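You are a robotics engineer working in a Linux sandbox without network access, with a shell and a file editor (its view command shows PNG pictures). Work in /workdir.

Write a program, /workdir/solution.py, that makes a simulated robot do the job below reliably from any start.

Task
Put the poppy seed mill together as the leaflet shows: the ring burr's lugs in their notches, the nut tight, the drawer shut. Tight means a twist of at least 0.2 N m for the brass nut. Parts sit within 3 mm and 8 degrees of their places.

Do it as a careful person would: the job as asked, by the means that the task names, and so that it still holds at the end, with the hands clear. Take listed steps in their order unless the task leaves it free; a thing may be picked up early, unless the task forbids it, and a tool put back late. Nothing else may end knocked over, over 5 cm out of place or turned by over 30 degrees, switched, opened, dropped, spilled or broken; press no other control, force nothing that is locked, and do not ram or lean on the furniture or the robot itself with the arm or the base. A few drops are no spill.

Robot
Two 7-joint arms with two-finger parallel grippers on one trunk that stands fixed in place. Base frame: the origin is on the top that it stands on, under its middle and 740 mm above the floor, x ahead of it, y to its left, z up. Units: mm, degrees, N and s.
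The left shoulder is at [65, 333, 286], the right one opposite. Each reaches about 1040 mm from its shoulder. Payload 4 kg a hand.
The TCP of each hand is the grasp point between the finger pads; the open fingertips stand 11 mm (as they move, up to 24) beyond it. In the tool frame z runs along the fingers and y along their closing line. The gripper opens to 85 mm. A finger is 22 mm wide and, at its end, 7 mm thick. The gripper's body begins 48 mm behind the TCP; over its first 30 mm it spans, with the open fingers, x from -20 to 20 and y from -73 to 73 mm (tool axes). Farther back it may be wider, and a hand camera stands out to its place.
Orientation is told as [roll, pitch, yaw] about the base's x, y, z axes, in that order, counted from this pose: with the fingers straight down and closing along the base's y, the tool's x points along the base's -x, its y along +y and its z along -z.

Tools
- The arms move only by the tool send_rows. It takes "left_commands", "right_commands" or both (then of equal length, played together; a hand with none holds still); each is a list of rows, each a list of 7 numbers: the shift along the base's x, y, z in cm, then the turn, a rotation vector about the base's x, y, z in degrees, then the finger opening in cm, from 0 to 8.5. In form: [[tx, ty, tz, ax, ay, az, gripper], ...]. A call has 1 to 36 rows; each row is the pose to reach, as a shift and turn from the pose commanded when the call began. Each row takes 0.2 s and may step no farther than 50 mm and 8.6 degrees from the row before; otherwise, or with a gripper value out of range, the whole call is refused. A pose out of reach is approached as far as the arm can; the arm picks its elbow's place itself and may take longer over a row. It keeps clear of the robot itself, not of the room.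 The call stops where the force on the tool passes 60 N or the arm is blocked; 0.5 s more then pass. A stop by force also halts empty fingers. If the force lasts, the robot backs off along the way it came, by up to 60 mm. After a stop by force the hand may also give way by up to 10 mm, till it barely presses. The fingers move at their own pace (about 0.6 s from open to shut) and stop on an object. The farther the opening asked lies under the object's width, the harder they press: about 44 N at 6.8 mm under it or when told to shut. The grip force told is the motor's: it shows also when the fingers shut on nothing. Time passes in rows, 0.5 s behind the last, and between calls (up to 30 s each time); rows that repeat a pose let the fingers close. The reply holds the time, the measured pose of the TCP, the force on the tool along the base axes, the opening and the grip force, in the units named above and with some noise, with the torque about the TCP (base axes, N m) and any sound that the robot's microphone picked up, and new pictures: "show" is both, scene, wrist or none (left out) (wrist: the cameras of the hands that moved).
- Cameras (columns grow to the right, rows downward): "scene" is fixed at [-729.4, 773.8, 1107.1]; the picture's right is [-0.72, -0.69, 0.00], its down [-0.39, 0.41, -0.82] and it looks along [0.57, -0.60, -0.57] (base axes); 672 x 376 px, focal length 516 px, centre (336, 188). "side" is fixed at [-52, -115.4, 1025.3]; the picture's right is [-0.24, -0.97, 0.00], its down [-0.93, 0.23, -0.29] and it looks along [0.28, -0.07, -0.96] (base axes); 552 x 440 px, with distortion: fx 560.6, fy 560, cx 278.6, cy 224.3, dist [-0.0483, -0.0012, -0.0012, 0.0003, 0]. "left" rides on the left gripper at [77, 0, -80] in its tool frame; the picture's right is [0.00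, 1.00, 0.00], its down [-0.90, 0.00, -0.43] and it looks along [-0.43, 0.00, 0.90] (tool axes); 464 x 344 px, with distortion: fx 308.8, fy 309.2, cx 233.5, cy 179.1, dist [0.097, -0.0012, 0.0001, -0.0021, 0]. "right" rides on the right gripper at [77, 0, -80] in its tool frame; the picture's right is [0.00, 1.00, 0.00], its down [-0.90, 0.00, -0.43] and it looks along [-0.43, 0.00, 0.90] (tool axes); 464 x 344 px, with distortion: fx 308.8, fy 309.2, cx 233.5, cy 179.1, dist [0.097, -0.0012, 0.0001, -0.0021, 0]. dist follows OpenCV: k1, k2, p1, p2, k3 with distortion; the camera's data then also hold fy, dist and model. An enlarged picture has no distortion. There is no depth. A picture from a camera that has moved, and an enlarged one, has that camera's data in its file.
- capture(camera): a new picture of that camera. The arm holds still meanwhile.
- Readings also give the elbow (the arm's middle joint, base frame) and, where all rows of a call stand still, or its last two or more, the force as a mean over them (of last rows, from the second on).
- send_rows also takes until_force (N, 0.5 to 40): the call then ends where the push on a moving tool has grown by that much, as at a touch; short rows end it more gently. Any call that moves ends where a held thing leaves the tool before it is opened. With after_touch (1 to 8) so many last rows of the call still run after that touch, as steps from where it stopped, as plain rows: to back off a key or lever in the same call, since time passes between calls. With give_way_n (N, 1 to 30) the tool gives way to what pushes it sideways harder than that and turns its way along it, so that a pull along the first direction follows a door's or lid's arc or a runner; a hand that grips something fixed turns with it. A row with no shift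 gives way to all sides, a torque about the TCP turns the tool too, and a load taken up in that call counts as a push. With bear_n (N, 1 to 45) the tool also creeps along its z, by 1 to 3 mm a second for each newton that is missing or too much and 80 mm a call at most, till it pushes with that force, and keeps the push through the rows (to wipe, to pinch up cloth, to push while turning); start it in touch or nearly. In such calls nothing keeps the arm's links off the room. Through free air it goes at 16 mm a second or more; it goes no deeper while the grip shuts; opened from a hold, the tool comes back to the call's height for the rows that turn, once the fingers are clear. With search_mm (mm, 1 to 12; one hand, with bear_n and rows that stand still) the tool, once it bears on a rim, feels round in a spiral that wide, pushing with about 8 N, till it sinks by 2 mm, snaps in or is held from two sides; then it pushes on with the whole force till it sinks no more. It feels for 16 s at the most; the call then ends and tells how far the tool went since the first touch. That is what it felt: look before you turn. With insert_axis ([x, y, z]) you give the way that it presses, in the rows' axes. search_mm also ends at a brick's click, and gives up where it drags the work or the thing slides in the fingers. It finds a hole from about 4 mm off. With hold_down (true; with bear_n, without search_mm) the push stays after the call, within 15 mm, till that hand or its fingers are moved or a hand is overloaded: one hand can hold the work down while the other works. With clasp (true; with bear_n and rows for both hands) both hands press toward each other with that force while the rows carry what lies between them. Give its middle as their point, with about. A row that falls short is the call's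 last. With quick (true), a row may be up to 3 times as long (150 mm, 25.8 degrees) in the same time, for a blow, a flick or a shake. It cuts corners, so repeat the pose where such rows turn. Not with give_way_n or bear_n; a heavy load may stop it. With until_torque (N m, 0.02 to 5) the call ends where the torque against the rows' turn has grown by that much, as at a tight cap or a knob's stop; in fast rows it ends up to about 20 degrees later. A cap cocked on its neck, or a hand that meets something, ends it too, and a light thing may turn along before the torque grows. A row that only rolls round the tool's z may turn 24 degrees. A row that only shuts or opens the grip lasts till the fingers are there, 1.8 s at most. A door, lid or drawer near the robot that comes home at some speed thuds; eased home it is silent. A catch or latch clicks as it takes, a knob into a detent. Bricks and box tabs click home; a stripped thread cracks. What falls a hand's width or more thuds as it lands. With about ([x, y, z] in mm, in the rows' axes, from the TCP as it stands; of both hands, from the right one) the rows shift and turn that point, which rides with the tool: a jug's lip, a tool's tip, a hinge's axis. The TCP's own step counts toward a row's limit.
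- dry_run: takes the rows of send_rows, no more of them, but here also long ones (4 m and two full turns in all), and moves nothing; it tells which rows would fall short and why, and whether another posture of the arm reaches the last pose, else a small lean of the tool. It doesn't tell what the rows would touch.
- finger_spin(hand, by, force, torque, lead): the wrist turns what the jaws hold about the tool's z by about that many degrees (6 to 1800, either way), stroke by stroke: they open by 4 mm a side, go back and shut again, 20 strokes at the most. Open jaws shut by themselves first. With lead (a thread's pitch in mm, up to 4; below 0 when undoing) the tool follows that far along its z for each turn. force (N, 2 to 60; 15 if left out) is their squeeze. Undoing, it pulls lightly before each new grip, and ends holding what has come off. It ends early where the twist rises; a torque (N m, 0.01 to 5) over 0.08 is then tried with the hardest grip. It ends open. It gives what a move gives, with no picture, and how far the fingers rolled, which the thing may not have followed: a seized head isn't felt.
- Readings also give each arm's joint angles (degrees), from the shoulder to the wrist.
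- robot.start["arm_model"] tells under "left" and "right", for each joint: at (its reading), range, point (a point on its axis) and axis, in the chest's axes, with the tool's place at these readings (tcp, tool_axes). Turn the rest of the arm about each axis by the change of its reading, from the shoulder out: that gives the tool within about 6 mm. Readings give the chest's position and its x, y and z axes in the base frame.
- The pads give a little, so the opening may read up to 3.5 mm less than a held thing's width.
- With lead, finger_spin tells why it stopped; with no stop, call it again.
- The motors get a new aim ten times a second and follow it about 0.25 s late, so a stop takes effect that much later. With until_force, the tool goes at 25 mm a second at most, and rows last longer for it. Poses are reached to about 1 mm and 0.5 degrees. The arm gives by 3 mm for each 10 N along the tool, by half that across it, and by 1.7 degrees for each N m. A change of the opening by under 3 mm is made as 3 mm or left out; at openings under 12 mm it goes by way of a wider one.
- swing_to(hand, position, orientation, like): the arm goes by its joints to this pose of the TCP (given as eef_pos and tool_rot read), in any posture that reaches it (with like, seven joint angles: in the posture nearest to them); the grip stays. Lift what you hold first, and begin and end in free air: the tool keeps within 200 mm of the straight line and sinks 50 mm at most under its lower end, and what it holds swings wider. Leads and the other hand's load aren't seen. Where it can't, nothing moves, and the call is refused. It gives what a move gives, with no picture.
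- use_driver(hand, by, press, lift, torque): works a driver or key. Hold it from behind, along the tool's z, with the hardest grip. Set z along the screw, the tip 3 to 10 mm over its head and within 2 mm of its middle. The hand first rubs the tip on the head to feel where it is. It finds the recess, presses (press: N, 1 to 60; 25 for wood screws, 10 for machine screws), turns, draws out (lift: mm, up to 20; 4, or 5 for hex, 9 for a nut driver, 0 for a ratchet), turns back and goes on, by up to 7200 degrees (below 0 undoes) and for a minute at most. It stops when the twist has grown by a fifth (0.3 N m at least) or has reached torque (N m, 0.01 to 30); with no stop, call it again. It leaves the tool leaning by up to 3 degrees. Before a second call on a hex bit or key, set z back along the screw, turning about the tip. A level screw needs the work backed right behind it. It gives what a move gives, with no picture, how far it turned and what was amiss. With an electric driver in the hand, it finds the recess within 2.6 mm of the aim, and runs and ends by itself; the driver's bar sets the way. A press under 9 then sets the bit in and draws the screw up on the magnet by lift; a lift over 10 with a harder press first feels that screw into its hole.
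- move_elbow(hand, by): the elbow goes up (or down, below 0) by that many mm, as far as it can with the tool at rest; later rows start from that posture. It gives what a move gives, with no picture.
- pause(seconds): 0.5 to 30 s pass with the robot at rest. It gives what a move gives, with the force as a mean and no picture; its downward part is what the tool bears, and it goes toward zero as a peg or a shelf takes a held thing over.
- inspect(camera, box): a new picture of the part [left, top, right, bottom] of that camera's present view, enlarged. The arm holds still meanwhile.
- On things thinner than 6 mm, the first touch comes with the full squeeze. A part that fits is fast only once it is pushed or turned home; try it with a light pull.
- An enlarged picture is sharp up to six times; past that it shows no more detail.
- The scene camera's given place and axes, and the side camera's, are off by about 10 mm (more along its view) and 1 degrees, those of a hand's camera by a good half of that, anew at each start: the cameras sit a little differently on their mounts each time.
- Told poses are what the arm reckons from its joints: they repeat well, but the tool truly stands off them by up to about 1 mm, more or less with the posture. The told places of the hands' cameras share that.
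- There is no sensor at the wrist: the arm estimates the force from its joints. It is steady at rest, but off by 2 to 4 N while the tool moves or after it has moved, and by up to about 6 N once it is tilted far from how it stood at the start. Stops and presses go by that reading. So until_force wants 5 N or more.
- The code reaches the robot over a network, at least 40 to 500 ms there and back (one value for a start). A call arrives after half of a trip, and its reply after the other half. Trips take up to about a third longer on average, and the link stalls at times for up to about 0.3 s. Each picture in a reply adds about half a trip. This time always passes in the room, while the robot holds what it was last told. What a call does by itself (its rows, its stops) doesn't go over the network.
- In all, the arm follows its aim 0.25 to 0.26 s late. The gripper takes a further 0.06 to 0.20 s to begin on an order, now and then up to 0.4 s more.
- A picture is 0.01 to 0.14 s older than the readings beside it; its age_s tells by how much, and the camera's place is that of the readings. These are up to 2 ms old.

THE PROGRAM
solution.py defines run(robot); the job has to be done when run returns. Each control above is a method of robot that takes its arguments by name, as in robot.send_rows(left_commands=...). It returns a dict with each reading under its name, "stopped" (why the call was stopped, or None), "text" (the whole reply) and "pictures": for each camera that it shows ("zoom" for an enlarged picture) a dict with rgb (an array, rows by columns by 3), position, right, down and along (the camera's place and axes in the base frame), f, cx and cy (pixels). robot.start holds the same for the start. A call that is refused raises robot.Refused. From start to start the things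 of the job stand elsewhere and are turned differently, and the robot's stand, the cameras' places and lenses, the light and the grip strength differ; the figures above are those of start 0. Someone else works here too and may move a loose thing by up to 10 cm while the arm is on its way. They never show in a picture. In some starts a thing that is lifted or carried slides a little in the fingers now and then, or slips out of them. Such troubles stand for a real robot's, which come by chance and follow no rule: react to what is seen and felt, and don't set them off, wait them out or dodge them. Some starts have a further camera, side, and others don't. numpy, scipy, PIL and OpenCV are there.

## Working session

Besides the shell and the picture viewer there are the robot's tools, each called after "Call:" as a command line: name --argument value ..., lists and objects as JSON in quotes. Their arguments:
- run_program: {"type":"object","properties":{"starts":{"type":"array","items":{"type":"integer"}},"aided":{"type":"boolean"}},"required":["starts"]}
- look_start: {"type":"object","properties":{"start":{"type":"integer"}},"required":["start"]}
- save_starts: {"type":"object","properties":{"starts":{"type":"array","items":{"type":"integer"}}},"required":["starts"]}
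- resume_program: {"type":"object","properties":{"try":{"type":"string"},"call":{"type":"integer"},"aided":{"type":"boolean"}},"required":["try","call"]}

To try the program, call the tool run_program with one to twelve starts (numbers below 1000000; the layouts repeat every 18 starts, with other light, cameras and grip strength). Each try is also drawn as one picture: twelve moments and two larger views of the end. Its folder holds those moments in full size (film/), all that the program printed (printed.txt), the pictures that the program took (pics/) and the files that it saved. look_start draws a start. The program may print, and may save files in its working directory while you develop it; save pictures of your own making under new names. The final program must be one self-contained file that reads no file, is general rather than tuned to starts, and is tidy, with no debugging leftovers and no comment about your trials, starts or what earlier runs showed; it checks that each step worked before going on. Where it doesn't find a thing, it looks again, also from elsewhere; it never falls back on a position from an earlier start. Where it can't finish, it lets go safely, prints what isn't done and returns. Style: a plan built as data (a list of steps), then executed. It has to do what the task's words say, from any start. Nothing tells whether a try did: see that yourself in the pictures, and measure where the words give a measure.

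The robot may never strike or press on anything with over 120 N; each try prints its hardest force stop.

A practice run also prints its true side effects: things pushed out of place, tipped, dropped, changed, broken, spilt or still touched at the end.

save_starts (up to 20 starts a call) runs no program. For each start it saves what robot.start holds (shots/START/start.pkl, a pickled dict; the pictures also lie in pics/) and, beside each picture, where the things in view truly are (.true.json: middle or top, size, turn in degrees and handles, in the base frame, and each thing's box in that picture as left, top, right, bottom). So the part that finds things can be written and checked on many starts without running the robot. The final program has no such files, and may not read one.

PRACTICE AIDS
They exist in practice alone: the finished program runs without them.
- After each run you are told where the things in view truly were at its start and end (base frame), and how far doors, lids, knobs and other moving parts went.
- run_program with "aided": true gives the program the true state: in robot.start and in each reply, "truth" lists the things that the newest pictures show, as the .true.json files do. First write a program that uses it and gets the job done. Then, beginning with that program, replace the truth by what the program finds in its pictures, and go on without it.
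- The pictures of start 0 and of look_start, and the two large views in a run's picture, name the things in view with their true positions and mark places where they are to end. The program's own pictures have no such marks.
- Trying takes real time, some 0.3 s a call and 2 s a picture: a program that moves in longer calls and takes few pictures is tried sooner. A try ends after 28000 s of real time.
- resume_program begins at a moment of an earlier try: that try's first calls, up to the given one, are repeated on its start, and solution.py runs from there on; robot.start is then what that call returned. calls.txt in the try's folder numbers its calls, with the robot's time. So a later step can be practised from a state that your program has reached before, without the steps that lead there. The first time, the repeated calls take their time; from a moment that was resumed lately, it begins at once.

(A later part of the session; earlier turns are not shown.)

View /workdir/v/a.png

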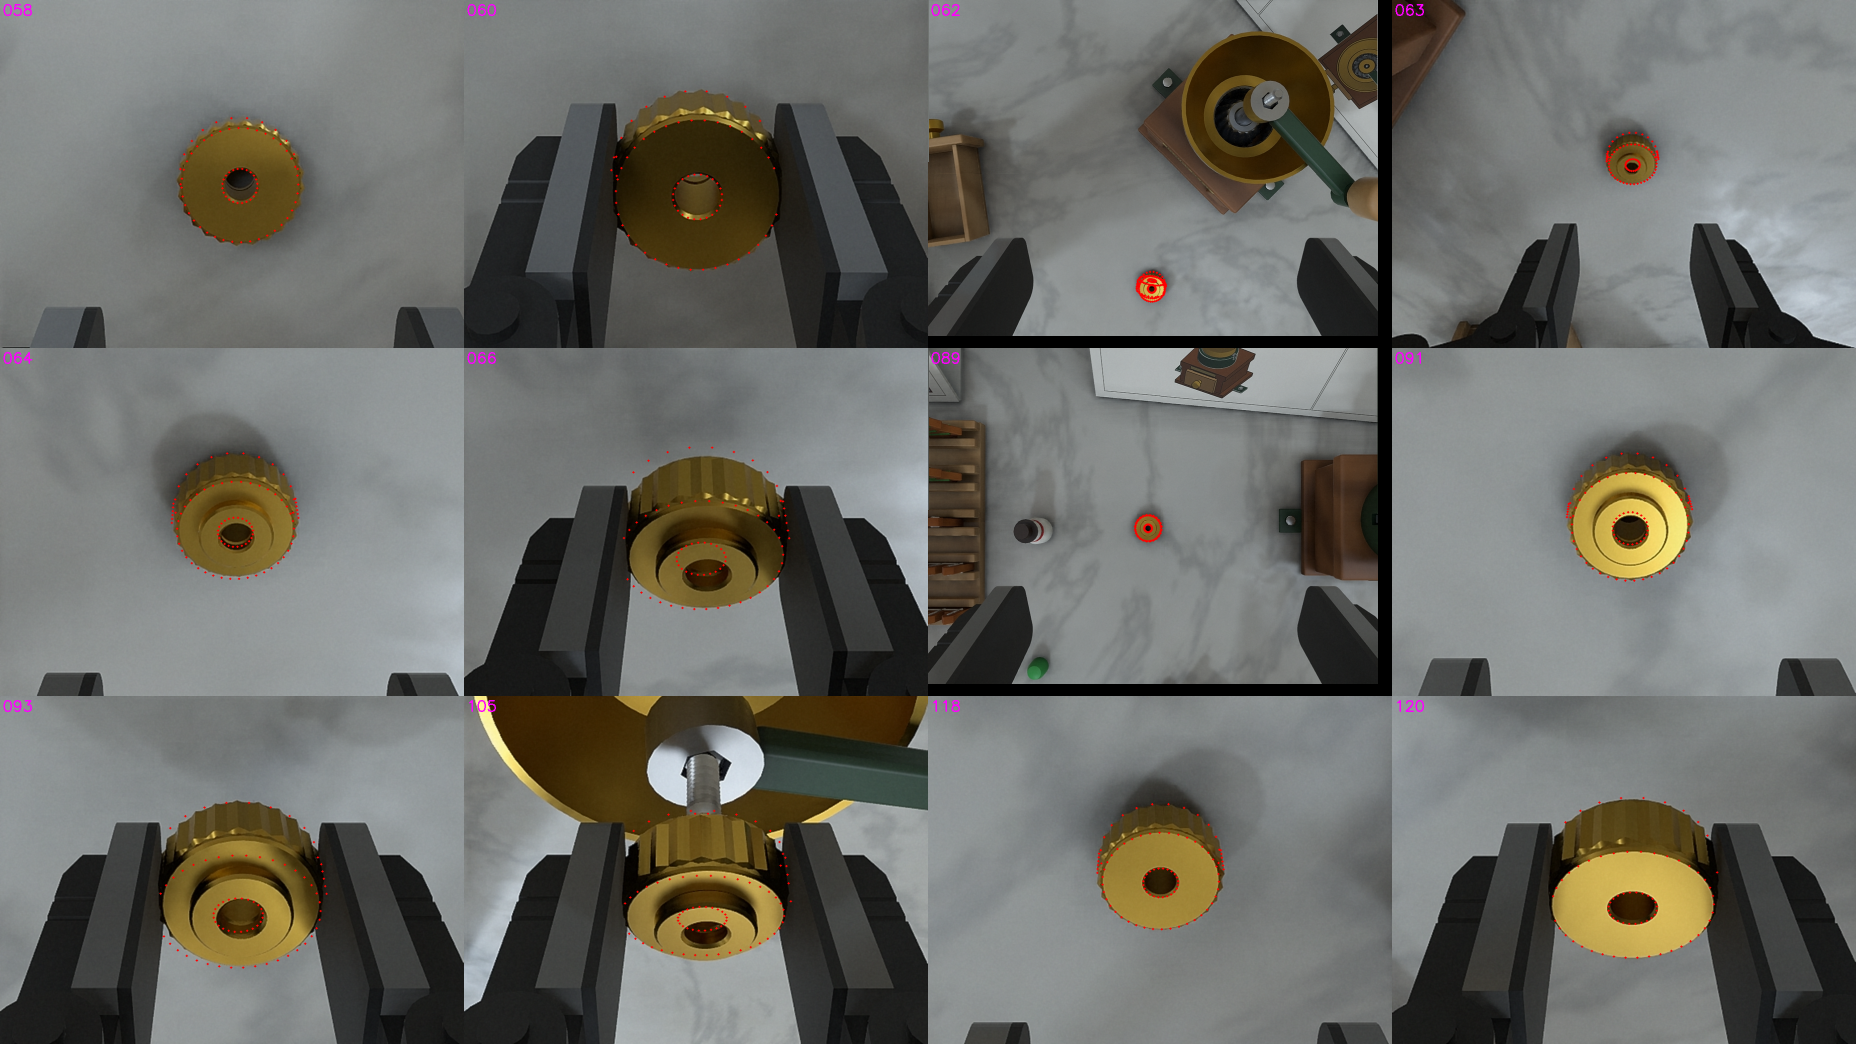

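```bash
cd /workdir; cat src/f_planner.py src/i_plan.py
```

```text
# ---------------------------------------------------------------------------- choosing a grasp

HOVER = 75.0
BERTH = [rod(69, 275, 330)]         # the robot lets no hand this near to its other arm's shoulder
TILTS = (0, 12, -12, 25, -25, 35, -35)
RIGHTED = 48.0                      # a round part that is let go at this lean falls on its underside
AWKWARD = 7.0                       # above this cost a part is first moved to a handier place


@dataclass(eq=False)
class Grip:
    tool: np.ndarray                # the tool's pose in the part's frame
    width: float
    cost: float
    play: float = 15.0              # how far the part may turn as the pads shut

    @property
    def opening(self):
        return min(self.width + 12, WIDE_OPEN)


def pinches(width, low, yaws=(0,), x=0.0, cost=0.0, tilts=TILTS):
    """Grips from above, across a part, with the fingertips `low` over its underside."""
    return [Grip(shift(x) @ turn("z", yaw)
                 @ shift(-np.clip(tilt / 4, -5, 5), 0, low + 11 * abs(np.sin(np.radians(tilt))))
                 @ turn("y", tilt) @ FINGERS_DOWN @ shift(z=-fingertips(width)), width, cost + (tilt / 15) ** 2)
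            for yaw in yaws for tilt in tilts]


def round_pinches(width, low):
    """Grips on a small round part; where room is short, it may lie off the middle of the pads."""
    return pinches(width, low) + [grip for x in (-4, 4)
                                  for grip in pinches(width, low, x=x, cost=1.5, tilts=(0, 6, -6, 12, -12))]


def ring_pinches():
    """Grips across the ring, which do not turn it; the best ones leave its lugs in sight."""
    return [replace(grip, play=0) for yaw in range(0, 180, 15)
            for grip in pinches(57, 26, (yaw,), cost=0.6 if abs(yaw - 90) <= 30 else 0)]


def crank_pinches():
    """Grips on the crank's flat arm; on its round hub, it can swing down under its own weight."""
    on_arm = pinches(12, 1.5, (0,), 24, tilts=TILTS[:5]) + pinches(12, 1.5, (180,), 24, 0.5, TILTS[:5])
    on_hub = pinches(22, 2, (0, 180), cost=5) + pinches(22, 2, (-30, 30, 150, 210), cost=6.5)
    return [replace(grip, play=0) for grip in on_arm] + on_hub


def fallen_crank_pinches():
    """Slanting grips on the knob, which suit the crank lying and standing; and grips on its arm."""
    on_knob = [Grip(shift(CRANK_ARM, 0, 27) @ turn("x", side * slant) @ turn("z", yaw) @ FINGERS_DOWN
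                    @ shift(z=2.5 - fingertips(22.5)), 22.5, (slant - 42) ** 2 / 200)
               for side in (-1, 1) for yaw in (90, 270) for slant in (22, 32, 42, 52, 60)]
    on_arm = [Grip(shift(35, 0, 6) @ turn("x", roll) @ turn("z", yaw) @ turn("y", tilt) @ FINGERS_DOWN
                   @ shift(z=5 - abs(tilt) / 6 - fingertips(width)), width, (tilt / 15) ** 2, play=0)
              for roll, width in ((-90, 7), (90, 7), (180, 12)) for yaw in (0, 180) for tilt in TILTS[:5]]
    return on_knob + on_arm


def crank_stances():
    """The crank upright, and rolled so far from upside down that it falls on its side."""
    return [shift(), *[shift(z=16.2) @ turn("y", -12.2) @ turn("x", roll) for roll in (-135, 135)]]


def wheel_stances(radius):
    """A round part leaning on its rim, from where it falls on its underside."""
    return [shift(z=radius * np.sin(np.radians(RIGHTED))) @ turn("y", RIGHTED)]


def wheel_pinches(shape, width, z, thickness):
    """Grips on a round part that lies on its side: across its rim at z, and on its flat faces."""
    half_way = (lean(shape.rests[0]) + RIGHTED) / 2
    on_rim = [Grip(shift(z=z) @ turn("y", slant - half_way) @ turn("z", yaw) @ FINGERS_DOWN
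                   @ shift(z=4 - fingertips(width)), width, (slant / 15) ** 2)
              for yaw in (0, 180) for slant in (0, 10, -10, -20)]
    on_faces = [Grip(shift(z=thickness / 2) @ turn("z", spin) @ turn("y", -90) @ turn("z", yaw) @ FINGERS_DOWN
                     @ shift(aside, 0, -2 - fingertips(thickness)), thickness, 2 + abs(aside) / 4)
                for spin in (0, 7.5) for yaw in (90, 270) for aside in (0, 9, -9)]
    return on_rim + on_faces


def wall_pinches(tilts):
    """Grips on the funnel's sloping wall."""
    return [Grip(shift(45.75, 0, 40) @ turn("y", 29) @ turn("z", yaw) @ turn("y", tilt) @ FINGERS_DOWN
                 @ shift(z=20 - abs(tilt) / 6 - fingertips(4)), 4.0, abs(tilt) / 12)
            for yaw in (90, 270) for tilt in tilts]


def plate_pinches():
    """Grips on the top of the drawer's front plate, just clear of its knob and its side walls."""
    return [Grip(shift(-4, 0, KNOB_Z) @ turn("x", tilt) @ shift(y=tilt / 10) @ turn("z", yaw) @ FINGERS_DOWN
                 @ shift(z=-10.5 - fingertips(8)), 8.0, 2 + (tilt / 25) ** 2)
            for yaw in (90, 270) for tilt in TILTS]


def knob_touches():
    """Tool poses in the drawer's frame at which the tip of the shut fingers touches its knob."""
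    return np.array([shift(KNOB_END, 0, KNOB_Z + 2.5) @ turn("x", roll) @ turn("y", -tilt) @ shift(-11)
                     @ turn("z", yaw) @ FINGERS_DOWN @ shift(z=-fingertips(0))
                     for roll in (0, 15, -15, 30, -30) for tilt in (12, 18, 24) for yaw in (0, 180)])


def knob_sag(back):
    """How far the knob hangs low, at the most, with the drawer wedged in the play of its opening."""
    return min(4.5 * (back + 24) / max(DRAWER_LENGTH + 4 - back, 1), 15)


@dataclass(eq=False)
class Part:
    """A part and how it goes into the mill; distances count back from its seat along `way`."""
    shape: Shape
    seat: np.ndarray                # its pose in the mill's frame
    grips: list
    entry: float                    # where it is still well clear of the mill
    mouth: float                    # just before its close fit begins
    release: float                  # where the fingers let go of it
    rest: float                     # where, at the farthest, it then has to stand
    trials: list                    # the offsets (x, y, z, turn) from its seat to try in turn
    landmark: tuple                 # the point of it to look at once it is fitted
    focus: tuple                    # the point of the mill to look at while it goes in
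    way: tuple = (0, 0, -1)
    askew: tuple = ()               # how it may hang or be cocked, as poses off its way in
    beneath: "Part" = None          # a light part under it, which a mishap may knock off its seat
    side_grips: tuple = ()          # the grips for it when it has fallen over
    stances: tuple = (shift(),)     # the poses on the table in which it is then let go


@dataclass(eq=False)
class Transfer:
    """A way to take a part to a goal."""
    cost: float
    arm: Arm
    grip: Grip
    source: np.ndarray
    spin: np.ndarray
    goal: np.ndarray


def path_costs(bench, arm, shape, paths, opening, wanted_gap):
    """How ill each path of tool poses (n, k, 4, 4) suits the arm, and the wrist's roll on it.

    The cost is infinite if the path cannot be taken. Its last four poses span the arm's postures.
    """
    spheres = hand_spheres(opening)
    gap = clearance(bench.obstacles(arm, shape), paths, spheres).min(1)
    margin, roll = np.full(len(paths), -1.0), np.zeros(len(paths))
    berth = clearance([(base, BERTH) for base, _ in other_arm(arm)], paths, spheres).min(1)
    clear = np.flatnonzero((gap > 1.5) & (berth > 0) & (bottom(paths, spheres).min(1) > 0.5))
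    if len(clear):
        joints, margins = postures(arm, paths[clear, -4:].reshape(-1, 4, 4))
        margin[clear], roll[clear] = margins.reshape(-1, 4).min(1), joints[::4, 6]
    cost = (6 * np.maximum(1 - gap / wanted_gap, 0) ** 2 + np.maximum(25 - margin, 0) ** 2 / 100
            + 3 * np.maximum(4 - margin, 0) + np.maximum(bench.straying(paths, spheres).max(1) - 25, 0) / 10)
    return np.where(margin > 1.5, cost, np.inf), roll


def pick_paths(tools):
    """In along the fingers from the hover, and straight up with the part."""
    hover = tools @ shift(z=-HOVER)
    return np.stack([*[tools @ shift(z=-back) for back in (20, 45)],
                     *[moved(tools, up * UP) for up in (30, 60, 100)],
                     tools, hover, raised(hover), raised(tools)], 1)


def place_paths(tools, way, near, far):
    """In along the way from `far` to `near`, and out along the fingers and up."""
    line = [moved(tools, -way * back) for back in np.linspace(near, far, 6)]
    out = line[0] @ shift(z=-35)
    return np.stack([*line[1:-1], out, moved(out, 40 * UP),
                     line[0], raised(out), line[-1], raised(line[-1])], 1)


def best_transfer(bench, arms, shape, grips, goals, way, near, far, shunned=()):
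    """The cheapest way for one of the arms to take a part to one of the goal poses.

    Shunned are the tool poses of grasps that did not work.
    """
    pose, spins, best = bench.loose[shape], shape.spins, None
    for arm in arms:
        for grip in sorted(grips, key=lambda grip: grip.cost):
            cost = grip.cost + (0 if arm is arms[0] else 0.5)
            if best and cost >= best.cost:
                break
            picks = pose @ spins @ grip.tool
            taking, roll_from = path_costs(bench, arm, shape, pick_paths(picks), grip.opening, 14)
            if np.isinf(taking).all():
                continue
            for failed in shunned:
                apart = np.linalg.norm((picks - failed)[:, :3] / [0.7, 0.7, 0.7, 12], axis=(1, 2))
                taking += 2 * np.exp(-apart ** 2)
            leaving, roll_to = path_costs(bench, arm, shape, place_paths(goals @ grip.tool, way, near, far),
                                          grip.width + 9, 4)
            costs = cost + taking[:, None] + leaving + np.abs(roll_from[:, None] - roll_to) / 300
            spin, goal = np.unravel_index(costs.argmin(), costs.shape)
            if costs.min() < (best.cost if best else np.inf):
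                best = Transfer(costs.min(), arm, grip, pose, spins[spin], goals[goal])
    return best


def plan_fitting(bench, arms, part, shunned=()):
    return best_transfer(bench, arms, part.shape, part.grips, bench.mill @ part.seat @ part.shape.spins,
                         bench.mill[:3, :3] @ part.way, part.release, part.entry, shunned)


def plan_pushing(bench, arms, part):
    """The arm and the tool's last pose for pushing the drawer shut; None if there is no room."""
    tools = bench.mill @ part.seat @ knob_touches()
    paths = place_paths(tools, bench.mill[:3, :3] @ part.way, 0, part.entry)
    costs = np.array([path_costs(bench, arm, part.shape, paths, 0, 14)[0] + (arm is not arms[0]) / 2
                      for arm in arms]) + np.abs(tools[:, :3, 1] @ UP) * 3
    arm, tool = np.unravel_index(costs.argmin(), costs.shape)
    return (arms[arm], invert(bench.mill) @ tools[tool]) if np.isfinite(costs.min()) else None


def free_spots(bench, arms, shape):
    """Places between the things on the table, the roomiest and handiest first."""
    grid = np.stack(np.meshgrid(np.arange(100, 600, 15.0), np.arange(-700, 700, 15.0), [20.0]), -1)
    grid = grid.reshape(-1, 3)
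    grid = grid[bench.beyond_work_area(grid) < -shape.size]
    room = distance_to(bench.obstacles(arms[0], shape), grid) - shape.size
    reach = np.array([np.linalg.norm(grid[:, :2] - arm.chain.points[0][:2], axis=1) for arm in arms])
    merit = np.minimum(room, 70) - np.maximum(np.abs(reach - 450) - 150, 0).sum(0) / 3
    spots = []
    for index in np.argsort(-merit):
        if room[index] > min(15, room.max() / 2) and all(np.linalg.norm(grid[index] - spot) > 70 for spot in spots):
            spots.append(grid[index])
    return [shift(x, y) for x, y, _ in spots[:4]]


def standing_places(bench, arms, shape):
    """Upright poses on all free spots, turned every way."""
    return np.array([spot @ turn("z", yaw) @ shift(-shape.middle[0])
                     for spot in free_spots(bench, arms, shape) for yaw in range(0, 360, 30)])


def plan_righting(bench, arms, part, shunned=()):
    places, fallen = standing_places(bench, arms, part.shape), bench.loose[part.shape]
    goals = np.concatenate([places @ stance for stance in part.stances if lean(stance) < lean(fallen)])
    return best_transfer(bench, arms, part.shape, part.side_grips, goals, -UP, 0, 45, shunned)


def plan_setting_down(bench, arms, shape, grips, onward, shunned=()):
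    """A way to move a part, as it lies, to where its onward move is easy; the cost is that of both."""
    pose, best = bench.loose[shape], None
    lying = moved(pose, -shape.centre(pose) * [1, 1, 0])
    for spot in free_spots(bench, arms, shape):
        for yaw in np.arange(0, 360 if lean(pose) > TIPPED else shape.period or 1, 45):
            goal = spot @ turn("z", yaw) @ lying
            second = onward(goal)
            first = second and best_transfer(bench, arms, shape, grips, goal @ shape.spins, -UP, 0, 45, shunned)
            if first and first.cost + second.cost < (best.cost if best else np.inf):
                best = replace(first, cost=first.cost + second.cost)
        if best and best.cost < AWKWARD:
            break
    return best


# ------------------------------------------------------------------------------ carrying a part

LOW = 54.0                          # a load goes this high, clear of loose parts even if they were moved
LEEWAY = 18.0                       # the room that the hand and its load keep on their way
ROW_SHIFT, ROW_CLIMB, ROW_TURN = 20.0, 28.0, 6.2
BULGES = [(0, 0), (0, 35), (0, -35), (0, 70), (0, -70), (-70, 0), (-50, 50), (-50, -50)]


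def draped(poses, bodies, spheres, leeways):
    """Rows of poses, lifted no more than it takes to keep off the bodies; None if that is too high."""
    poses, rows = poses.copy(), np.arange(len(poses))
    lifts, checked = np.zeros(len(poses)), np.zeros(len(poses))
    while poses[:, 2, 3].max() < TRANSIT + 40:
        poses[:, 2, 3] = (poses[:, 2, 3] + lifts - ROW_CLIMB * np.abs(rows[:, None] - rows)).max(1)
        new, checked = poses[:, 2, 3] > checked, poses[:, 2, 3].copy()
        short = leeways[new] - clearance(bodies, poses[new], spheres)
        lifts[new] = np.where(short > 0, short + 4, 0)
        if not lifts.any():
            return poses
    return None


def plan_route(bench, arm, goal, load):
    """Rows of tool poses that take a load to the goal or above it; None if there is no such way.

    A part that slips out should not fall far, nor on another, so the way is low and goes round them.
    """
    bodies, spheres = bench.obstacles(arm), np.vstack([hand_spheres(arm.width), load])
    start, end = arm.pose[:3, 3], arm.chain.inverse(goal[None])[0][0]
    line = (goal[:3, 3] - start) * [1, 1, 0]
    turns = Rotation.from_matrix(arm.chain.forward(np.linspace(arm.joints, end, 20))[0][:, :3, :3])
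    turning = np.degrees((turns[1:] * turns[:-1].inv()).magnitude().max()) * (len(turns) - 1)
    first_gap, last_gap = clearance(bodies, np.array([arm.pose, goal]), spheres) - 2
    best_cost, best = np.inf, None
    for bulge in BULGES @ np.array([unit(line), np.cross(UP, unit(line))]):
        speed = max(np.linalg.norm(line + np.pi * side * bulge) for side in (-1, 1))
        rows = np.arange(int(max(speed / ROW_SHIFT, turning / ROW_TURN)) + 2)
        share = rows / rows[-1]
        poses = arm.chain.forward(np.linspace(arm.joints, end, len(rows)))[0]
        poses[:, :3, 3] = start * [1, 1, 0] + np.outer(share, line) + np.outer(np.sin(np.pi * share), bulge)
        poses[:, 2, 3] = np.minimum(LOW - bottom(poses, spheres), start[2] + ROW_CLIMB / 2 * rows)
        poses[[0, -1], 2, 3] = start[2], goal[2, 3]
        poses = draped(poses, bodies, spheres,
                       np.minimum(np.minimum(first_gap + 4 * rows, last_gap + 4 * rows[::-1]), LEEWAY))
        if poses is None:
            continue
        over = distance_to(bench.things(), carry(poses, load[:, :3]) * [1, 1, 0] + 6 * UP).min(1) < 12
        cost = (poses[:, 2, 3] / 60 + 2 * over + np.maximum(bench.straying(poses, spheres) - 25, 0) / 10).sum()
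        if cost < best_cost:
            joints, margins = postures(arm, poses)
            if margins.min() > 4 and np.abs(np.diff([arm.joints, *joints], axis=0)).max() < 45:
                rise = np.arange(poses[0, 2, 3] - start[2], 0, -ROW_CLIMB)[::-1]
                best_cost, best = cost, np.array([*[moved(arm.pose, up * UP) for up in rise], *poses[1:]])
    return best


# -------------------------------------------------------------------------------------- the plan

SHAFT_TRIALS = [(0, 0, 0, 0), (0, 0, 0, 0), (0, 0, 0, 2), (0, 0, 0, -2), (1, 0, 0, 0), (-1, 0, 0, 0),
                (0, 1, 0, 0), (0, -1, 0, 0), (0, 0, 0, 4), (0, 0, 0, -4)]
DRAWER_TRIALS = [(0, aside, up, 0) for aside, up in (
    (0, 1.5), (1, 2), (-1, 2), (0, 3), (0, 0), (2, 2), (-2, 2), (1, 3.5), (-1, 3.5), (0, -1.5))]


def on_shaft(shape, z, yaw, grips, close_fit, release, rest=0.0, **mishaps):
    """A part that goes down the shaft to the height z; its close fit begins at `close_fit`."""
    return Part(shape, shift(z=z) @ turn("z", yaw), grips, SHAFT_TIP + 10 - z, close_fit + 4 - z, release, rest,
                SHAFT_TRIALS, landmark=shape.middle, focus=(0, 0, 85), **mishaps)


WASHER_PART = on_shaft(WASHER, DECK, 0, round_pinches(23, 1.5), SHOULDER, 29,
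                       side_grips=wheel_pinches(WASHER, 23, 4, 8), stances=wheel_stances(11.5))
CONE_PART = on_shaft(CONE, DECK + 8, 0, round_pinches(38, 1.5), SHOULDER, 22,
                     side_grips=wheel_pinches(CONE, 38, 4.5, 26), stances=wheel_stances(19.2))
RING_PART = on_shaft(RING, DECK, 90, ring_pinches(), HOUSING_TOP, 6)
FUNNEL_PART = on_shaft(FUNNEL, DECK + 24, 0, wall_pinches((0, 20, -20)), DECK + 36, 0,
                       side_grips=wall_pinches((20, -20, 35, -35)),
                       askew=[turn("z", yaw) @ shift(9, 0, 5) @ turn("y", 17.5) for yaw in range(0, 360, 10)])
CRANK_PART = on_shaft(CRANK, SHOULDER, -90, crank_pinches(), HEX_TOP, 0,
                      side_grips=fallen_crank_pinches(), stances=crank_stances(), beneath=FUNNEL_PART)
NUT_PART = on_shaft(NUT, CRANK_TOP, 0, round_pinches(NUT_WIDTH, 2), SHAFT_TIP, 6, 6,
                    side_grips=wheel_pinches(NUT, NUT_WIDTH, 7, 14), stances=wheel_stances(13))
DRAWER_PART = Part(DRAWER, shift(OPENING_X, 0, SILL), pinches(59, 14, (0, 180), 24) + plate_pinches(),
                   entry=DRAWER_LENGTH + 14, mouth=DRAWER_LENGTH + 7, release=64, rest=DRAWER_LENGTH,
                   trials=DRAWER_TRIALS, landmark=(-35, 0, 30), focus=(OPENING_X, 0, 40),
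                   way=(1, 0, 0), askew=(turn("y", -3.5), turn("y", -7)))
ORDER = [WASHER_PART, CONE_PART, RING_PART, FUNNEL_PART, CRANK_PART, NUT_PART, DRAWER_PART]


@dataclass
class Step:
    what: str
    action: Callable
    arguments: tuple = ()
    tries: int = 12


PLAN = [
    Step("find the mill", Job.find_mill, tries=2),
    Step("calibrate the hand cameras", Job.calibrate_cameras, tries=2),
    Step("find the parts", Job.survey, tries=2),
    Step("make sure the crank can be got at later", Job.make_handy, (CRANK_PART, ORDER[:4])),
    Step("make sure the nut can be got at later", Job.make_handy, (NUT_PART, ORDER[:5])),
    Step("put the thrust washer on the shaft", Job.fit, (WASHER_PART,)),
    Step("put the cone burr on the shaft", Job.fit, (CONE_PART,)),
    Step("set the ring burr's lugs in their notches", Job.fit, (RING_PART,)),
    Step("set the funnel on the ring burr", Job.fit, (FUNNEL_PART,)),
    Step("put the crank on the shaft's hexagon", Job.fit, (CRANK_PART,)),
    Step("put the nut on the thread", Job.fit, (NUT_PART,)),
    Step("screw the nut tight", Job.tighten, (NUT_PART,), tries=4),
    Step("put the drawer in its opening", Job.fit, (DRAWER_PART,)),
    Step("push the drawer shut", Job.shut, (DRAWER_PART,), tries=6),
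]


def run(robot):
    job = Job(robot)
    for index, step in enumerate(PLAN):
        if not job.carry_out(step):
            print("Not done: " + "; ".join(undone.what for undone in PLAN[index:]) + ".")
            break
    else:
        print("The mill is put together.")
    if job.arm:
        with suppress(*job.mishaps):
            job.park(job.arm)
```

```bash
cd /workdir; cat src/c_vision.py
```

```text
# ------------------------------------------------------------------------------------ vision

LEAST_SWING, LEAST_SLIDE = 2.0, 1.8   # smaller moves in the fingers are within the error of one view
TIPPED = 20.0                       # a part that leans by more has fallen over


def sample(image, pixels):
    """Bilinear samples of an image at pixels (..., 2)."""
    flat = pixels.reshape(len(pixels), -1, 2).astype(np.float32)
    values = cv2.remap(image, flat, None, cv2.INTER_LINEAR, borderMode=cv2.BORDER_REPLICATE)
    return values.reshape(*pixels.shape[:-1], -1)


def edge_field(tones):
    """Edge directions as doubled angles, of length 1 on a clear edge and near 0 in the grain."""
    dx, dy = cv2.Scharr(tones, -1, 1, 0) / 32, cv2.Scharr(tones, -1, 0, 1) / 32
    xx, yy, xy = (dx * dx).sum(2), (dy * dy).sum(2), (dx * dy).sum(2)
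    energy = xx + yy
    grain = 5 * np.median(energy[energy > 0]) + 2e-5 if energy.any() else 1.0
    return np.dstack([xx - yy, 2 * xy]) / (energy + grain)[..., None]


def doubled(normals):
    return np.stack([normals[..., 0] ** 2 - normals[..., 1] ** 2,
                     2 * normals[..., 0] * normals[..., 1]], -1)


@dataclass
class Camera:
    """A hand camera: where it is told to sit on the tool, and how far it truly sits off that."""
    on_tool: np.ndarray
    error: np.ndarray = field(default_factory=lambda: np.zeros(6))
    calibrated: bool = False


def picture_pose(picture):
    axes = np.array([picture["right"], picture["down"], picture["along"]]).T
    return frame(picture["position"], Rotation.from_matrix(axes).as_matrix())


def stitched(tiles):
    """One picture made of overlapping enlargements from one place, evened out in exposure."""
    focal = tiles[0]["f"]
    spans = [(np.array([[0, 0], t["rgb"].shape[1::-1]]) - [t["cx"], t["cy"]]) * focal / t["f"]
             for t in tiles]
    low, high = np.min(spans, (0, 1)), np.max(spans, (0, 1))
    size = tuple(np.floor(high - low).astype(int))
    whole, filled = np.zeros((*size[::-1], 3), np.float32), np.zeros(size[::-1], bool)
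    for tile, span in zip(tiles, spans):
        scale = focal / tile["f"]
        warp = np.c_[scale * np.eye(2), span[0] - low + (scale - 1) / 2]
        piece = cv2.warpAffine(tile["rgb"].astype(np.float32), warp, size,
                               borderMode=cv2.BORDER_REPLICATE)
        covers = cv2.warpAffine(np.ones(tile["rgb"].shape[:2], np.float32), warp, size) > 0.99
        shared = covers & filled
        if shared.any():
            piece *= np.median((whole[shared] + 1) / (piece[shared] + 1), axis=0)
        whole[~filled] = piece[~filled]
        filled |= covers
    return {**tiles[0], "rgb": whole, "f": focal, "cx": -low[0], "cy": -low[1]}


class View:
    """An undistorted picture from a hand camera; `fingers` are the bodies that block it."""

    def __init__(self, picture, camera, fingers=()):
        self.rgb = np.asarray(picture["rgb"], np.float32)
        self.focal, self.centre = picture["f"], np.array([picture["cx"], picture["cy"]]) - 0.5
        self.told, self.camera, self.fingers = picture_pose(picture), camera, list(fingers)

    @property
    def pose(self):
        return self.told @ nudge(self.camera.error)

    @cached_property
    def logs(self):
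        return np.log(cv2.GaussianBlur(self.rgb, (0, 0), 0.8) + 12)

    @cached_property
    def tones(self):
        """Brightness and three channels of colour, all free of the exposure."""
        light = self.logs.mean(2, keepdims=True)
        return np.dstack([light, 1.5 * (self.logs - light)])

    @cached_property
    def hues(self):
        """Redness, yellowness and brightness, with the colour cast of the greys taken out."""
        hues = np.dstack([-np.diff(self.logs, axis=2), self.tones[..., 0]])
        pale = hues[::4, ::4].reshape(-1, 3)
        pale = pale[(np.abs(pale[:, :2]).max(1) < 0.16) & (pale[:, 2] >= np.median(pale[:, 2]))]
        if len(pale) > 200:
            hues[..., :2] -= np.median(pale[:, :2], axis=0)
        return hues

    @cached_property
    def field(self):
        return edge_field(self.tones)

    def project(self, points, pose=None):
        pose = self.pose if pose is None else pose
        local = (points - pose[:3, 3]) @ pose[:3, :3]
        return local[..., :2] / np.maximum(local[..., 2:], 1) * self.focal + self.centre

    def scale(self, point):
        """Pixels per mm at a point."""
        return self.focal / np.linalg.norm(point - self.pose[:3, 3])

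    def frames(self, pixels):
        return ((pixels > 2) & (pixels < np.array(self.rgb.shape[1::-1]) - 3)).all(-1)

    def sees(self, points, bodies=()):
        """Which points lie in the picture, hidden neither by the bodies nor by the fingers."""
        rays = self.pose[:3, 3] - points
        near = points[:, None] + unit(rays)[:, None] * np.geomspace(0.8, 110, 50)[:, None]
        far = self.pose[:3, 3] - unit(rays)[:, None] * np.arange(70, 150, 4.0)[:, None]
        beyond = np.arange(70, 150, 4.0) > np.linalg.norm(rays, axis=1)[:, None]
        return (self.frames(self.project(points)) & (distance_to(bodies, near).min(1) > -0.5)
                & ((distance_to(self.fingers, far) > 1.0) | beyond).all(1))

    def from_above(self, image, z, corner, size, step):
        """The image laid on the level z; pixel (i, j) lies at x, y = corner + step * (i, j)."""
        pose = self.pose
        lens = np.array([[self.focal, 0, self.centre[0]], [0, self.focal, self.centre[1]], [0, 0, 1]])
        plane = np.c_[[step, 0, 0], [0, step, 0], np.r_[corner, z] - pose[:3, 3]]
        warp = lens @ pose[:3, :3].T @ plane
        flags = cv2.INTER_LINEAR | cv2.WARP_INVERSE_MAP
        covered = cv2.warpPerspective(np.ones(image.shape[:2], np.uint8), warp, size,
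                                      flags=cv2.WARP_INVERSE_MAP)
        return cv2.warpPerspective(image, warp, size, flags=flags, borderMode=cv2.BORDER_REPLICATE), covered

    def footprint(self, z):
        """The lowest and highest x, y that the picture shows on the level z."""
        pose, (height, width) = self.pose, self.rgb.shape[:2]
        corners = (np.array([[0, 0], [width, 0], [0, height], [width, height]]) - self.centre) / self.focal
        rays = unit(np.c_[corners, np.ones(4)] @ pose[:3, :3].T)
        points = pose[:2, 3] + rays[:, :2] * (pose[2, 3] - z) / np.maximum(-rays[:, 2:], 0.35)
        return points.min(0), points.max(0)


def visible_edges(view, shape, pose, others=()):
    edges = shape.outline(carry(invert(pose), view.pose[None, :3, 3])[0])
    return edges[view.sees(carry(pose, edges[:, :3]), [(pose, shape.solids), *others])]


def edges_in_picture(view, edges, pose):
    """Pixels and unit normals of edge samples, for one pose or for many."""
    pixels = view.project(carry(pose, edges[:, :3]))
    along = view.project(carry(pose, edges[:, :3] + 0.1 * edges[:, 3:])) - pixels
    return pixels, unit(along[..., ::-1] * [1, -1])


def agreement(view, edges, poses, slack=0.3):
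    """How well the picture shows the edges at each pose: 1 for all of them, 0 by chance."""
    if len(edges) < 12:
        return np.zeros(len(poses))
    pixels, normals = edges_in_picture(view, edges, poses)
    reach = max(0.5, slack * view.scale(poses[0, :3, 3]))
    found = [(sample(view.field, pixels + side * reach * normals) * doubled(normals)).sum(-1)
             for side in (-1, 0, 1)]
    return np.max(found, 0).mean(1)


def match_edges(view, edges, pose, reach):
    """Look for each edge sample within reach (mm); gives the samples, pixels and normals found."""
    pixels, normals = edges_in_picture(view, edges, pose)
    span = max(2, round(reach * view.scale(pose[:3, 3])))
    across = np.arange(-span - 1, span + 1.1, 0.5)
    strip = (pixels[:, None, None] + normals[:, None, None] * across[:, None, None]
             + (normals[:, ::-1] * [1, -1])[:, None, None] * np.arange(-2, 3)[:, None])
    profile = sample(view.tones, strip).mean(2)
    slope = np.linalg.norm(profile[:, 2:] - profile[:, :-2], axis=2)
    before, peak, after, across = slope[:, :-2], slope[:, 1:-1], slope[:, 2:], across[2:-2]
    merit = ((peak > before) & (peak >= after)) * np.sqrt(peak) * np.exp(-0.8 * (across / span) ** 2)
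    rows, best = np.arange(len(edges)), merit.argmax(1)
    before, peak, after = before[rows, best], peak[rows, best], after[rows, best]
    offset = across[best] + 0.25 * np.clip((before - after) / np.minimum(before - 2 * peak + after, -1e-6), -2, 2)
    good = (peak > 0.02) & (merit[rows, best] > 0)
    return edges[good], (pixels + offset[:, None] * normals)[good], normals[good]


def misfit(view, matches, pose, eye=None):
    """Distances in mm from the matched samples to their edges in the picture."""
    edges, pixels, normals = matches
    return ((view.project(carry(pose, edges[:, :3]), eye) - pixels) * normals).sum(1) / view.scale(pose[:3, 3])


def solve(residuals, start, spread, tolerance):
    """Robust least squares; each unknown is expected within its spread of zero (0 fixes it)."""
    values, spread = np.array(start, float), np.asarray(spread, float)
    free = np.flatnonzero(spread)
    prior = (0.5 / spread[free]) ** 2
    for _ in range(3):
        errors = residuals(values)
        slopes = np.array([residuals(values + 1e-3 * step) - errors
                           for step in np.eye(len(values))[free]]) / 1e-3
        weighted = slopes / (1 + (errors / tolerance) ** 2)
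        values[free] -= np.linalg.solve(weighted @ slopes.T + np.diag(prior),
                                        weighted @ errors + prior * values[free])
    return values


def refine(view, shape, pose, spread, reaches=(2.5, 1.5, 0.8, 0.5), about=None, others=(), start=None):
    """Fit a pose to the picture's edges by a nudge in the frame `about`; gives it and its score."""
    about = pose if about is None else about
    rest, values = invert(about) @ pose, np.zeros(6) if start is None else start

    def nudged(vector):
        return about @ nudge(vector) @ rest

    for index, reach in enumerate(reaches):
        if index % 2 == 0:
            edges = visible_edges(view, shape, nudged(values), others)
        if len(edges) < 12:
            return pose, 0.0
        matches = match_edges(view, edges, nudged(values), reach)
        values = solve(lambda v: misfit(view, matches, nudged(v)), values, spread, reach / 4)
    return nudged(values), agreement(view, edges, nudged(values)[None])[0]


def refine_best(view, shape, poses, spread, about, others, doubts=0.0):
    """Refine the one of many neighbouring poses that best agrees with the picture."""
    scores = agreement(view, visible_edges(view, shape, poses[len(poses) // 2], others), poses, 0.6)
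    return refine(view, shape, poses[(scores - doubts).argmax()], spread, (1.5, 1.0, 0.7, 0.5), about, others)


def has_colour(colour, red, yellow, light):
    """Test hues; light is the brightness relative to the table round about."""
    grey = (np.abs(red) < 0.13) & (yellow > -0.26) & (yellow < 0.15)
    return {"green": (red < -0.1) & (yellow > -0.08),
            "wood": (red > 0.09) & (yellow > 0.08) & (yellow < 2.2 * red + 0.1),
            "brass": (yellow > 0.22) & (red > -0.05) & (yellow > 1.5 * red),
            "steel": grey, "white": grey & (light > 0.03), "table": grey & (light > -0.33),
            "dim": grey & (light < -0.12), "dark": light < -0.45}[colour]


def colour_match(view, shape, pose, others=()):
    """The least share of a colour patch that shows its colour. A lying part has to end in time, too."""
    tipped = lean(pose) > TIPPED
    around = sample(view.hues, view.project(
        shape.centre(pose) + circle(shape.size + 9, -shape.middle[2], 32)[:, :3]))
    table, shares = [0, 0, np.percentile(around[:, 2], 60)], []
    for colour, patch in shape.cores if tipped else shape.colours:
        points = carry(pose, patch[:, :3])
        points = points[view.sees(points + 0.3 * UP, others if tipped else [(pose, shape.solids), *others])]
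        if len(points) >= 3:
            share = has_colour(colour, *(sample(view.hues, view.project(points)) - table).T).mean()
            if tipped:
                share = min(1.5 * share, 1.3 - 1.5 * has_colour(colour, *(around - table).T).mean(), 1)
            shares.append(share)
    return min(shares, default=0.0)


def clashes(shape, pose, others):
    """Tell whether the place is taken by one of the others."""
    return ((distance_to(others, carry(pose, shape.face[:, :3])) < -1).mean() > 0.15
            or any(np.linalg.norm(shape.centre(pose)[:2] - other[:2, 3]) < 11 for other, _ in others))


def credit(view, shape, pose, score, others):
    """How far to believe edges that fit with a score: the colours must suit, and the place be free."""
    shown = view.sees(carry(pose, shape.face[:, :3]), others).mean()
    colour = colour_match(view, shape, pose, others)
    if score < 0.45 or colour < 0.55 or shown < 0.4 or clashes(shape, pose, others):
        return 0.0
    return score * colour * (0.5 + 0.5 * shown)


def likeliest(sightings):
    """The best of the (pose, score) pairs; None if there is none to believe."""
    return max((found for found in sightings if found and found[1] > 0), key=lambda item: item[1], default=None)


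def face_candidates(view, shape, z, count):
    """Scores and upright poses on the level z at which the shape's face best matches the picture."""
    level, step = z + np.median(shape.face[:, 2]), np.clip(shape.size / 40, 0.6, 1.2)
    low, high = view.footprint(level)
    half = int((np.abs(shape.face[:, :2] - shape.middle[:2]).max() * 1.45) / step) + 2
    size = tuple(((high - low) / step).astype(int) + 1)
    blur = max(0.3, 0.5 * step * view.scale(np.r_[(low + high) / 2, level]))
    tones, covered = view.from_above(cv2.GaussianBlur(view.tones, (0, 0), blur), level, low, size, step)
    directions = cv2.GaussianBlur(edge_field(tones * covered[..., None]), (0, 0), 0.8)
    directions *= cv2.erode(covered, np.ones((5, 5)))[..., None]
    directions = cv2.copyMakeBorder(directions, *[half] * 4, cv2.BORDER_CONSTANT)

    def template(yaw):
        rotation, image = turn("z", yaw)[:2, :2], np.zeros((2 * half + 1, 2 * half + 1, 2), np.float32)
        spots = np.round((shape.face[:, :2] - shape.middle[:2]) @ rotation.T / step).astype(int) + half
        np.add.at(image, (spots[:, 1], spots[:, 0]), -doubled(shape.face[:, 3:5] @ rotation.T))
        return image / len(spots)

    poses = []
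    for yaws in np.arange(0, 360, 4 if shape.size > 30 else 12).reshape(3, -1) if shape.face_period else [[0]]:
        scores = np.array([cv2.matchTemplate(directions, template(yaw), cv2.TM_CCORR) for yaw in yaws])
        best = scores.max(0)
        for _ in range(count):
            _, score, _, (i, j) = cv2.minMaxLoc(best)
            if score < 0.2:
                break
            cv2.circle(best, (i, j), int(0.5 * shape.size / step), -1, -1)
            poses.append((score, shift(*(low + step * np.array([i, j])), z)
                          @ turn("z", yaws[scores[:, j, i].argmax()]) @ shift(-shape.middle[0])))
    return poses


def best_heading(view, shape, pose, others=()):
    """The pose turned so that the details off its face match best."""
    poses = np.array([pose @ turn("z", yaw) for yaw in np.arange(0, shape.period, 1.5)])
    pixels, normals = edges_in_picture(view, shape.edges, poses)
    found = (sample(view.field, pixels) * doubled(normals)).sum(-1)
    for first in range(0, len(poses), 6):
        some = poses[min(first + 3, len(poses) - 1)]
        found[first:first + 6] *= view.sees(carry(some, shape.edges[:, :3]), [(some, shape.solids), *others])
    return poses[found.sum(1).argmax()]


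def detect(view, shape, others=(), count=6):
    """Where the shape stands on the table: (pose, score), or None if the view does not show it."""
    spread = [20, 20, 0.1 if view.camera.calibrated else 15, 0, 0, 10 if shape.period else 0]
    face, found = replace(shape, edges=shape.edges[:0], flanks=[]), []
    levels = [0] if view.camera.calibrated else range(-30, 31, 6)
    candidates = [item for z in levels for item in face_candidates(view, shape, z, count)
                  if colour_match(view, shape, item[1], others) > 0.3]
    for _, pose in sorted(candidates, key=lambda item: -item[0])[:count]:
        pose, _ = refine(view, face, pose, [*spread[:5], 10 if shape.face_period else 0], others=others)
        if shape.period and not shape.face_period:
            pose = best_heading(view, shape, pose, others)
        pose, score = refine(view, shape, pose, spread, (1.8, 1.2, 0.8, 0.5), others=others)
        found.append((pose, credit(view, shape, pose, score, others)))
    return likeliest(found)


def follow_push(view, shape, pose, pivot, others, reach=4.0, play=15.0):
    """The pose and score of a part that may have been shifted level, or turned about a point."""
    about, steps = frame(pivot), np.arange(-reach, reach + 0.1)
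    yaws = np.arange(-play, play + 0.1) if shape.period or lean(pose) > TIPPED else [0]
    turned = np.array([about @ turn("z", yaw) @ invert(about) @ pose for yaw in yaws])
    poses = np.concatenate([moved(turned, (x, y, 0)) for x in steps for y in steps])
    return refine_best(view, shape, poses, [2, 2, 0.2, 0, 0, 2 * (len(yaws) > 1)], about, others)


def detect_tipped(view, shape, others):
    """Where the shape lies fallen over: (pose, score), or None if the view does not show it."""
    steps = np.array([shift(x, y) for x in np.arange(-7.5, 8, 1.5) for y in np.arange(-7.5, 8, 1.5)])

    def best_near(pose):
        scores = agreement(view, visible_edges(view, shape, pose, others), steps @ pose, 0.8)
        return steps[scores.argmax()] @ pose, scores.max()

    found = []
    for rest in shape.rests:
        candidates = [item for item in face_candidates(view, shape.lying(rest), 0, int(400 / shape.size))
                      if colour_match(view, shape, item[1] @ rest, others) > 0.3]
        spots = []
        for _, spot in sorted(candidates, key=lambda item: -item[0]):
            if len(spots) < 6 and all(np.linalg.norm((spot - other)[:2, 3]) > 5 for other in spots):
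                spots.append(spot)
                near = likeliest(best_near(spot @ turn("z", yaw) @ rest) for yaw in range(0, 360, 12))
                if near:
                    pose, score = follow_push(view, shape, near[0], shape.centre(near[0]), others, 2)
                    found.append((pose, credit(view, shape, pose, score, others)))
    return likeliest(found)


def follow_slide(view, shape, pose, pads, others):
    """The pose and score of a held part, which may have swung or sunk between the pads."""
    spread = np.array([1, 1, 0, 0.3, 0, 0.5])
    still = refine(view, shape, pose, spread, (2.0, 1.2, 0.8, 0.5), pads, others)
    sinks, swings = np.arange(-1, 12.1), np.arange(-24, 24.1, 1.5)
    swung = np.array([pads @ turn("y", swing) @ invert(pads) @ pose for swing in swings])
    slid = refine_best(view, shape, np.concatenate([moved(swung, -sink * UP) for sink in sinks]),
                       spread + [0, 0, 0, 0, 1, 0], pads, others,
                       np.add.outer(np.abs(sinks) / 150, np.abs(swings) / 200).ravel())
    change = invert(pads) @ slid[0] @ invert(pose) @ pads
    clear = lean(change) > LEAST_SWING or np.linalg.norm(change[:3, 3]) > LEAST_SLIDE
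    return slid if clear and slid[1] > still[1] + 0.08 else still


def find_along(view, shape, poses, others):
    """The pose and score of a part that is at one of the poses, or near it."""
    def score(pose):
        return agreement(view, visible_edges(view, shape, pose, others), pose[None], 0.7)[0]

    pose = max(poses, key=score)
    if shape.period and not shape.face_period:
        pose = best_heading(view, shape, pose, others)
    pose, fit = refine(view, shape, pose, [1, 1, 1.5, 1.5, 3, 3 if shape.period else 0], others=others)
    return pose, fit * colour_match(view, replace(shape, colours=shape.colours[:1]), pose, others)


def leaflet_foot(views, mill):
    """The foot of the leaflet's easel in the mill's frame: the nearest long edge behind the mill."""
    edge = lines([(0, -150, 2), (0, 150, 2)], 60)
    for distance in np.arange(68, 140, 1.0):
        poses = np.array([mill @ shift(distance) @ turn("z", yaw) for yaw in np.arange(-8, 8.1, 0.5)])
        for view in views:
            shown = edge[view.sees(carry(mill @ shift(distance), edge[:, :3]), [(mill, MILL.solids)])]
            scores = agreement(view, shown, poses)
            if len(shown) > 30 and scores.max() > 0.65:
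                return invert(mill) @ poses[scores.argmax()]
    return None


def calibrate(sightings, mill, doubt):
    """Find a camera's mounting error and the mill's pose from (view, pose seen in it) pairs."""
    camera, mill = sightings[0][0].camera, moved(mill, -mill[2, 3] * UP)
    values, spread = np.r_[camera.error, np.zeros(6)], [6, 6, 12, 0.7, 0.7, 0.7, doubt, doubt, 0, 0, 0, 5]

    def residuals(vector):
        return np.concatenate([misfit(view, found, mill @ nudge(vector[6:]), view.told @ nudge(vector[:6]))
                               for (view, _), found in zip(sightings, matches)])

    for reach in (2.0, 1.5, 1.0, 0.6):
        matches = [match_edges(view, visible_edges(view, MILL, pose), pose, min(reach, 1.2))
                   for view, pose in sightings]
        values = solve(residuals, values, spread, 2 * reach if reach == 2 else reach / 4)
        camera.error = values[:6]
        sightings = [(view, mill @ nudge(values[6:])) for view, _ in sightings]
    return sightings[0][1], np.median(np.abs(residuals(values)))
```

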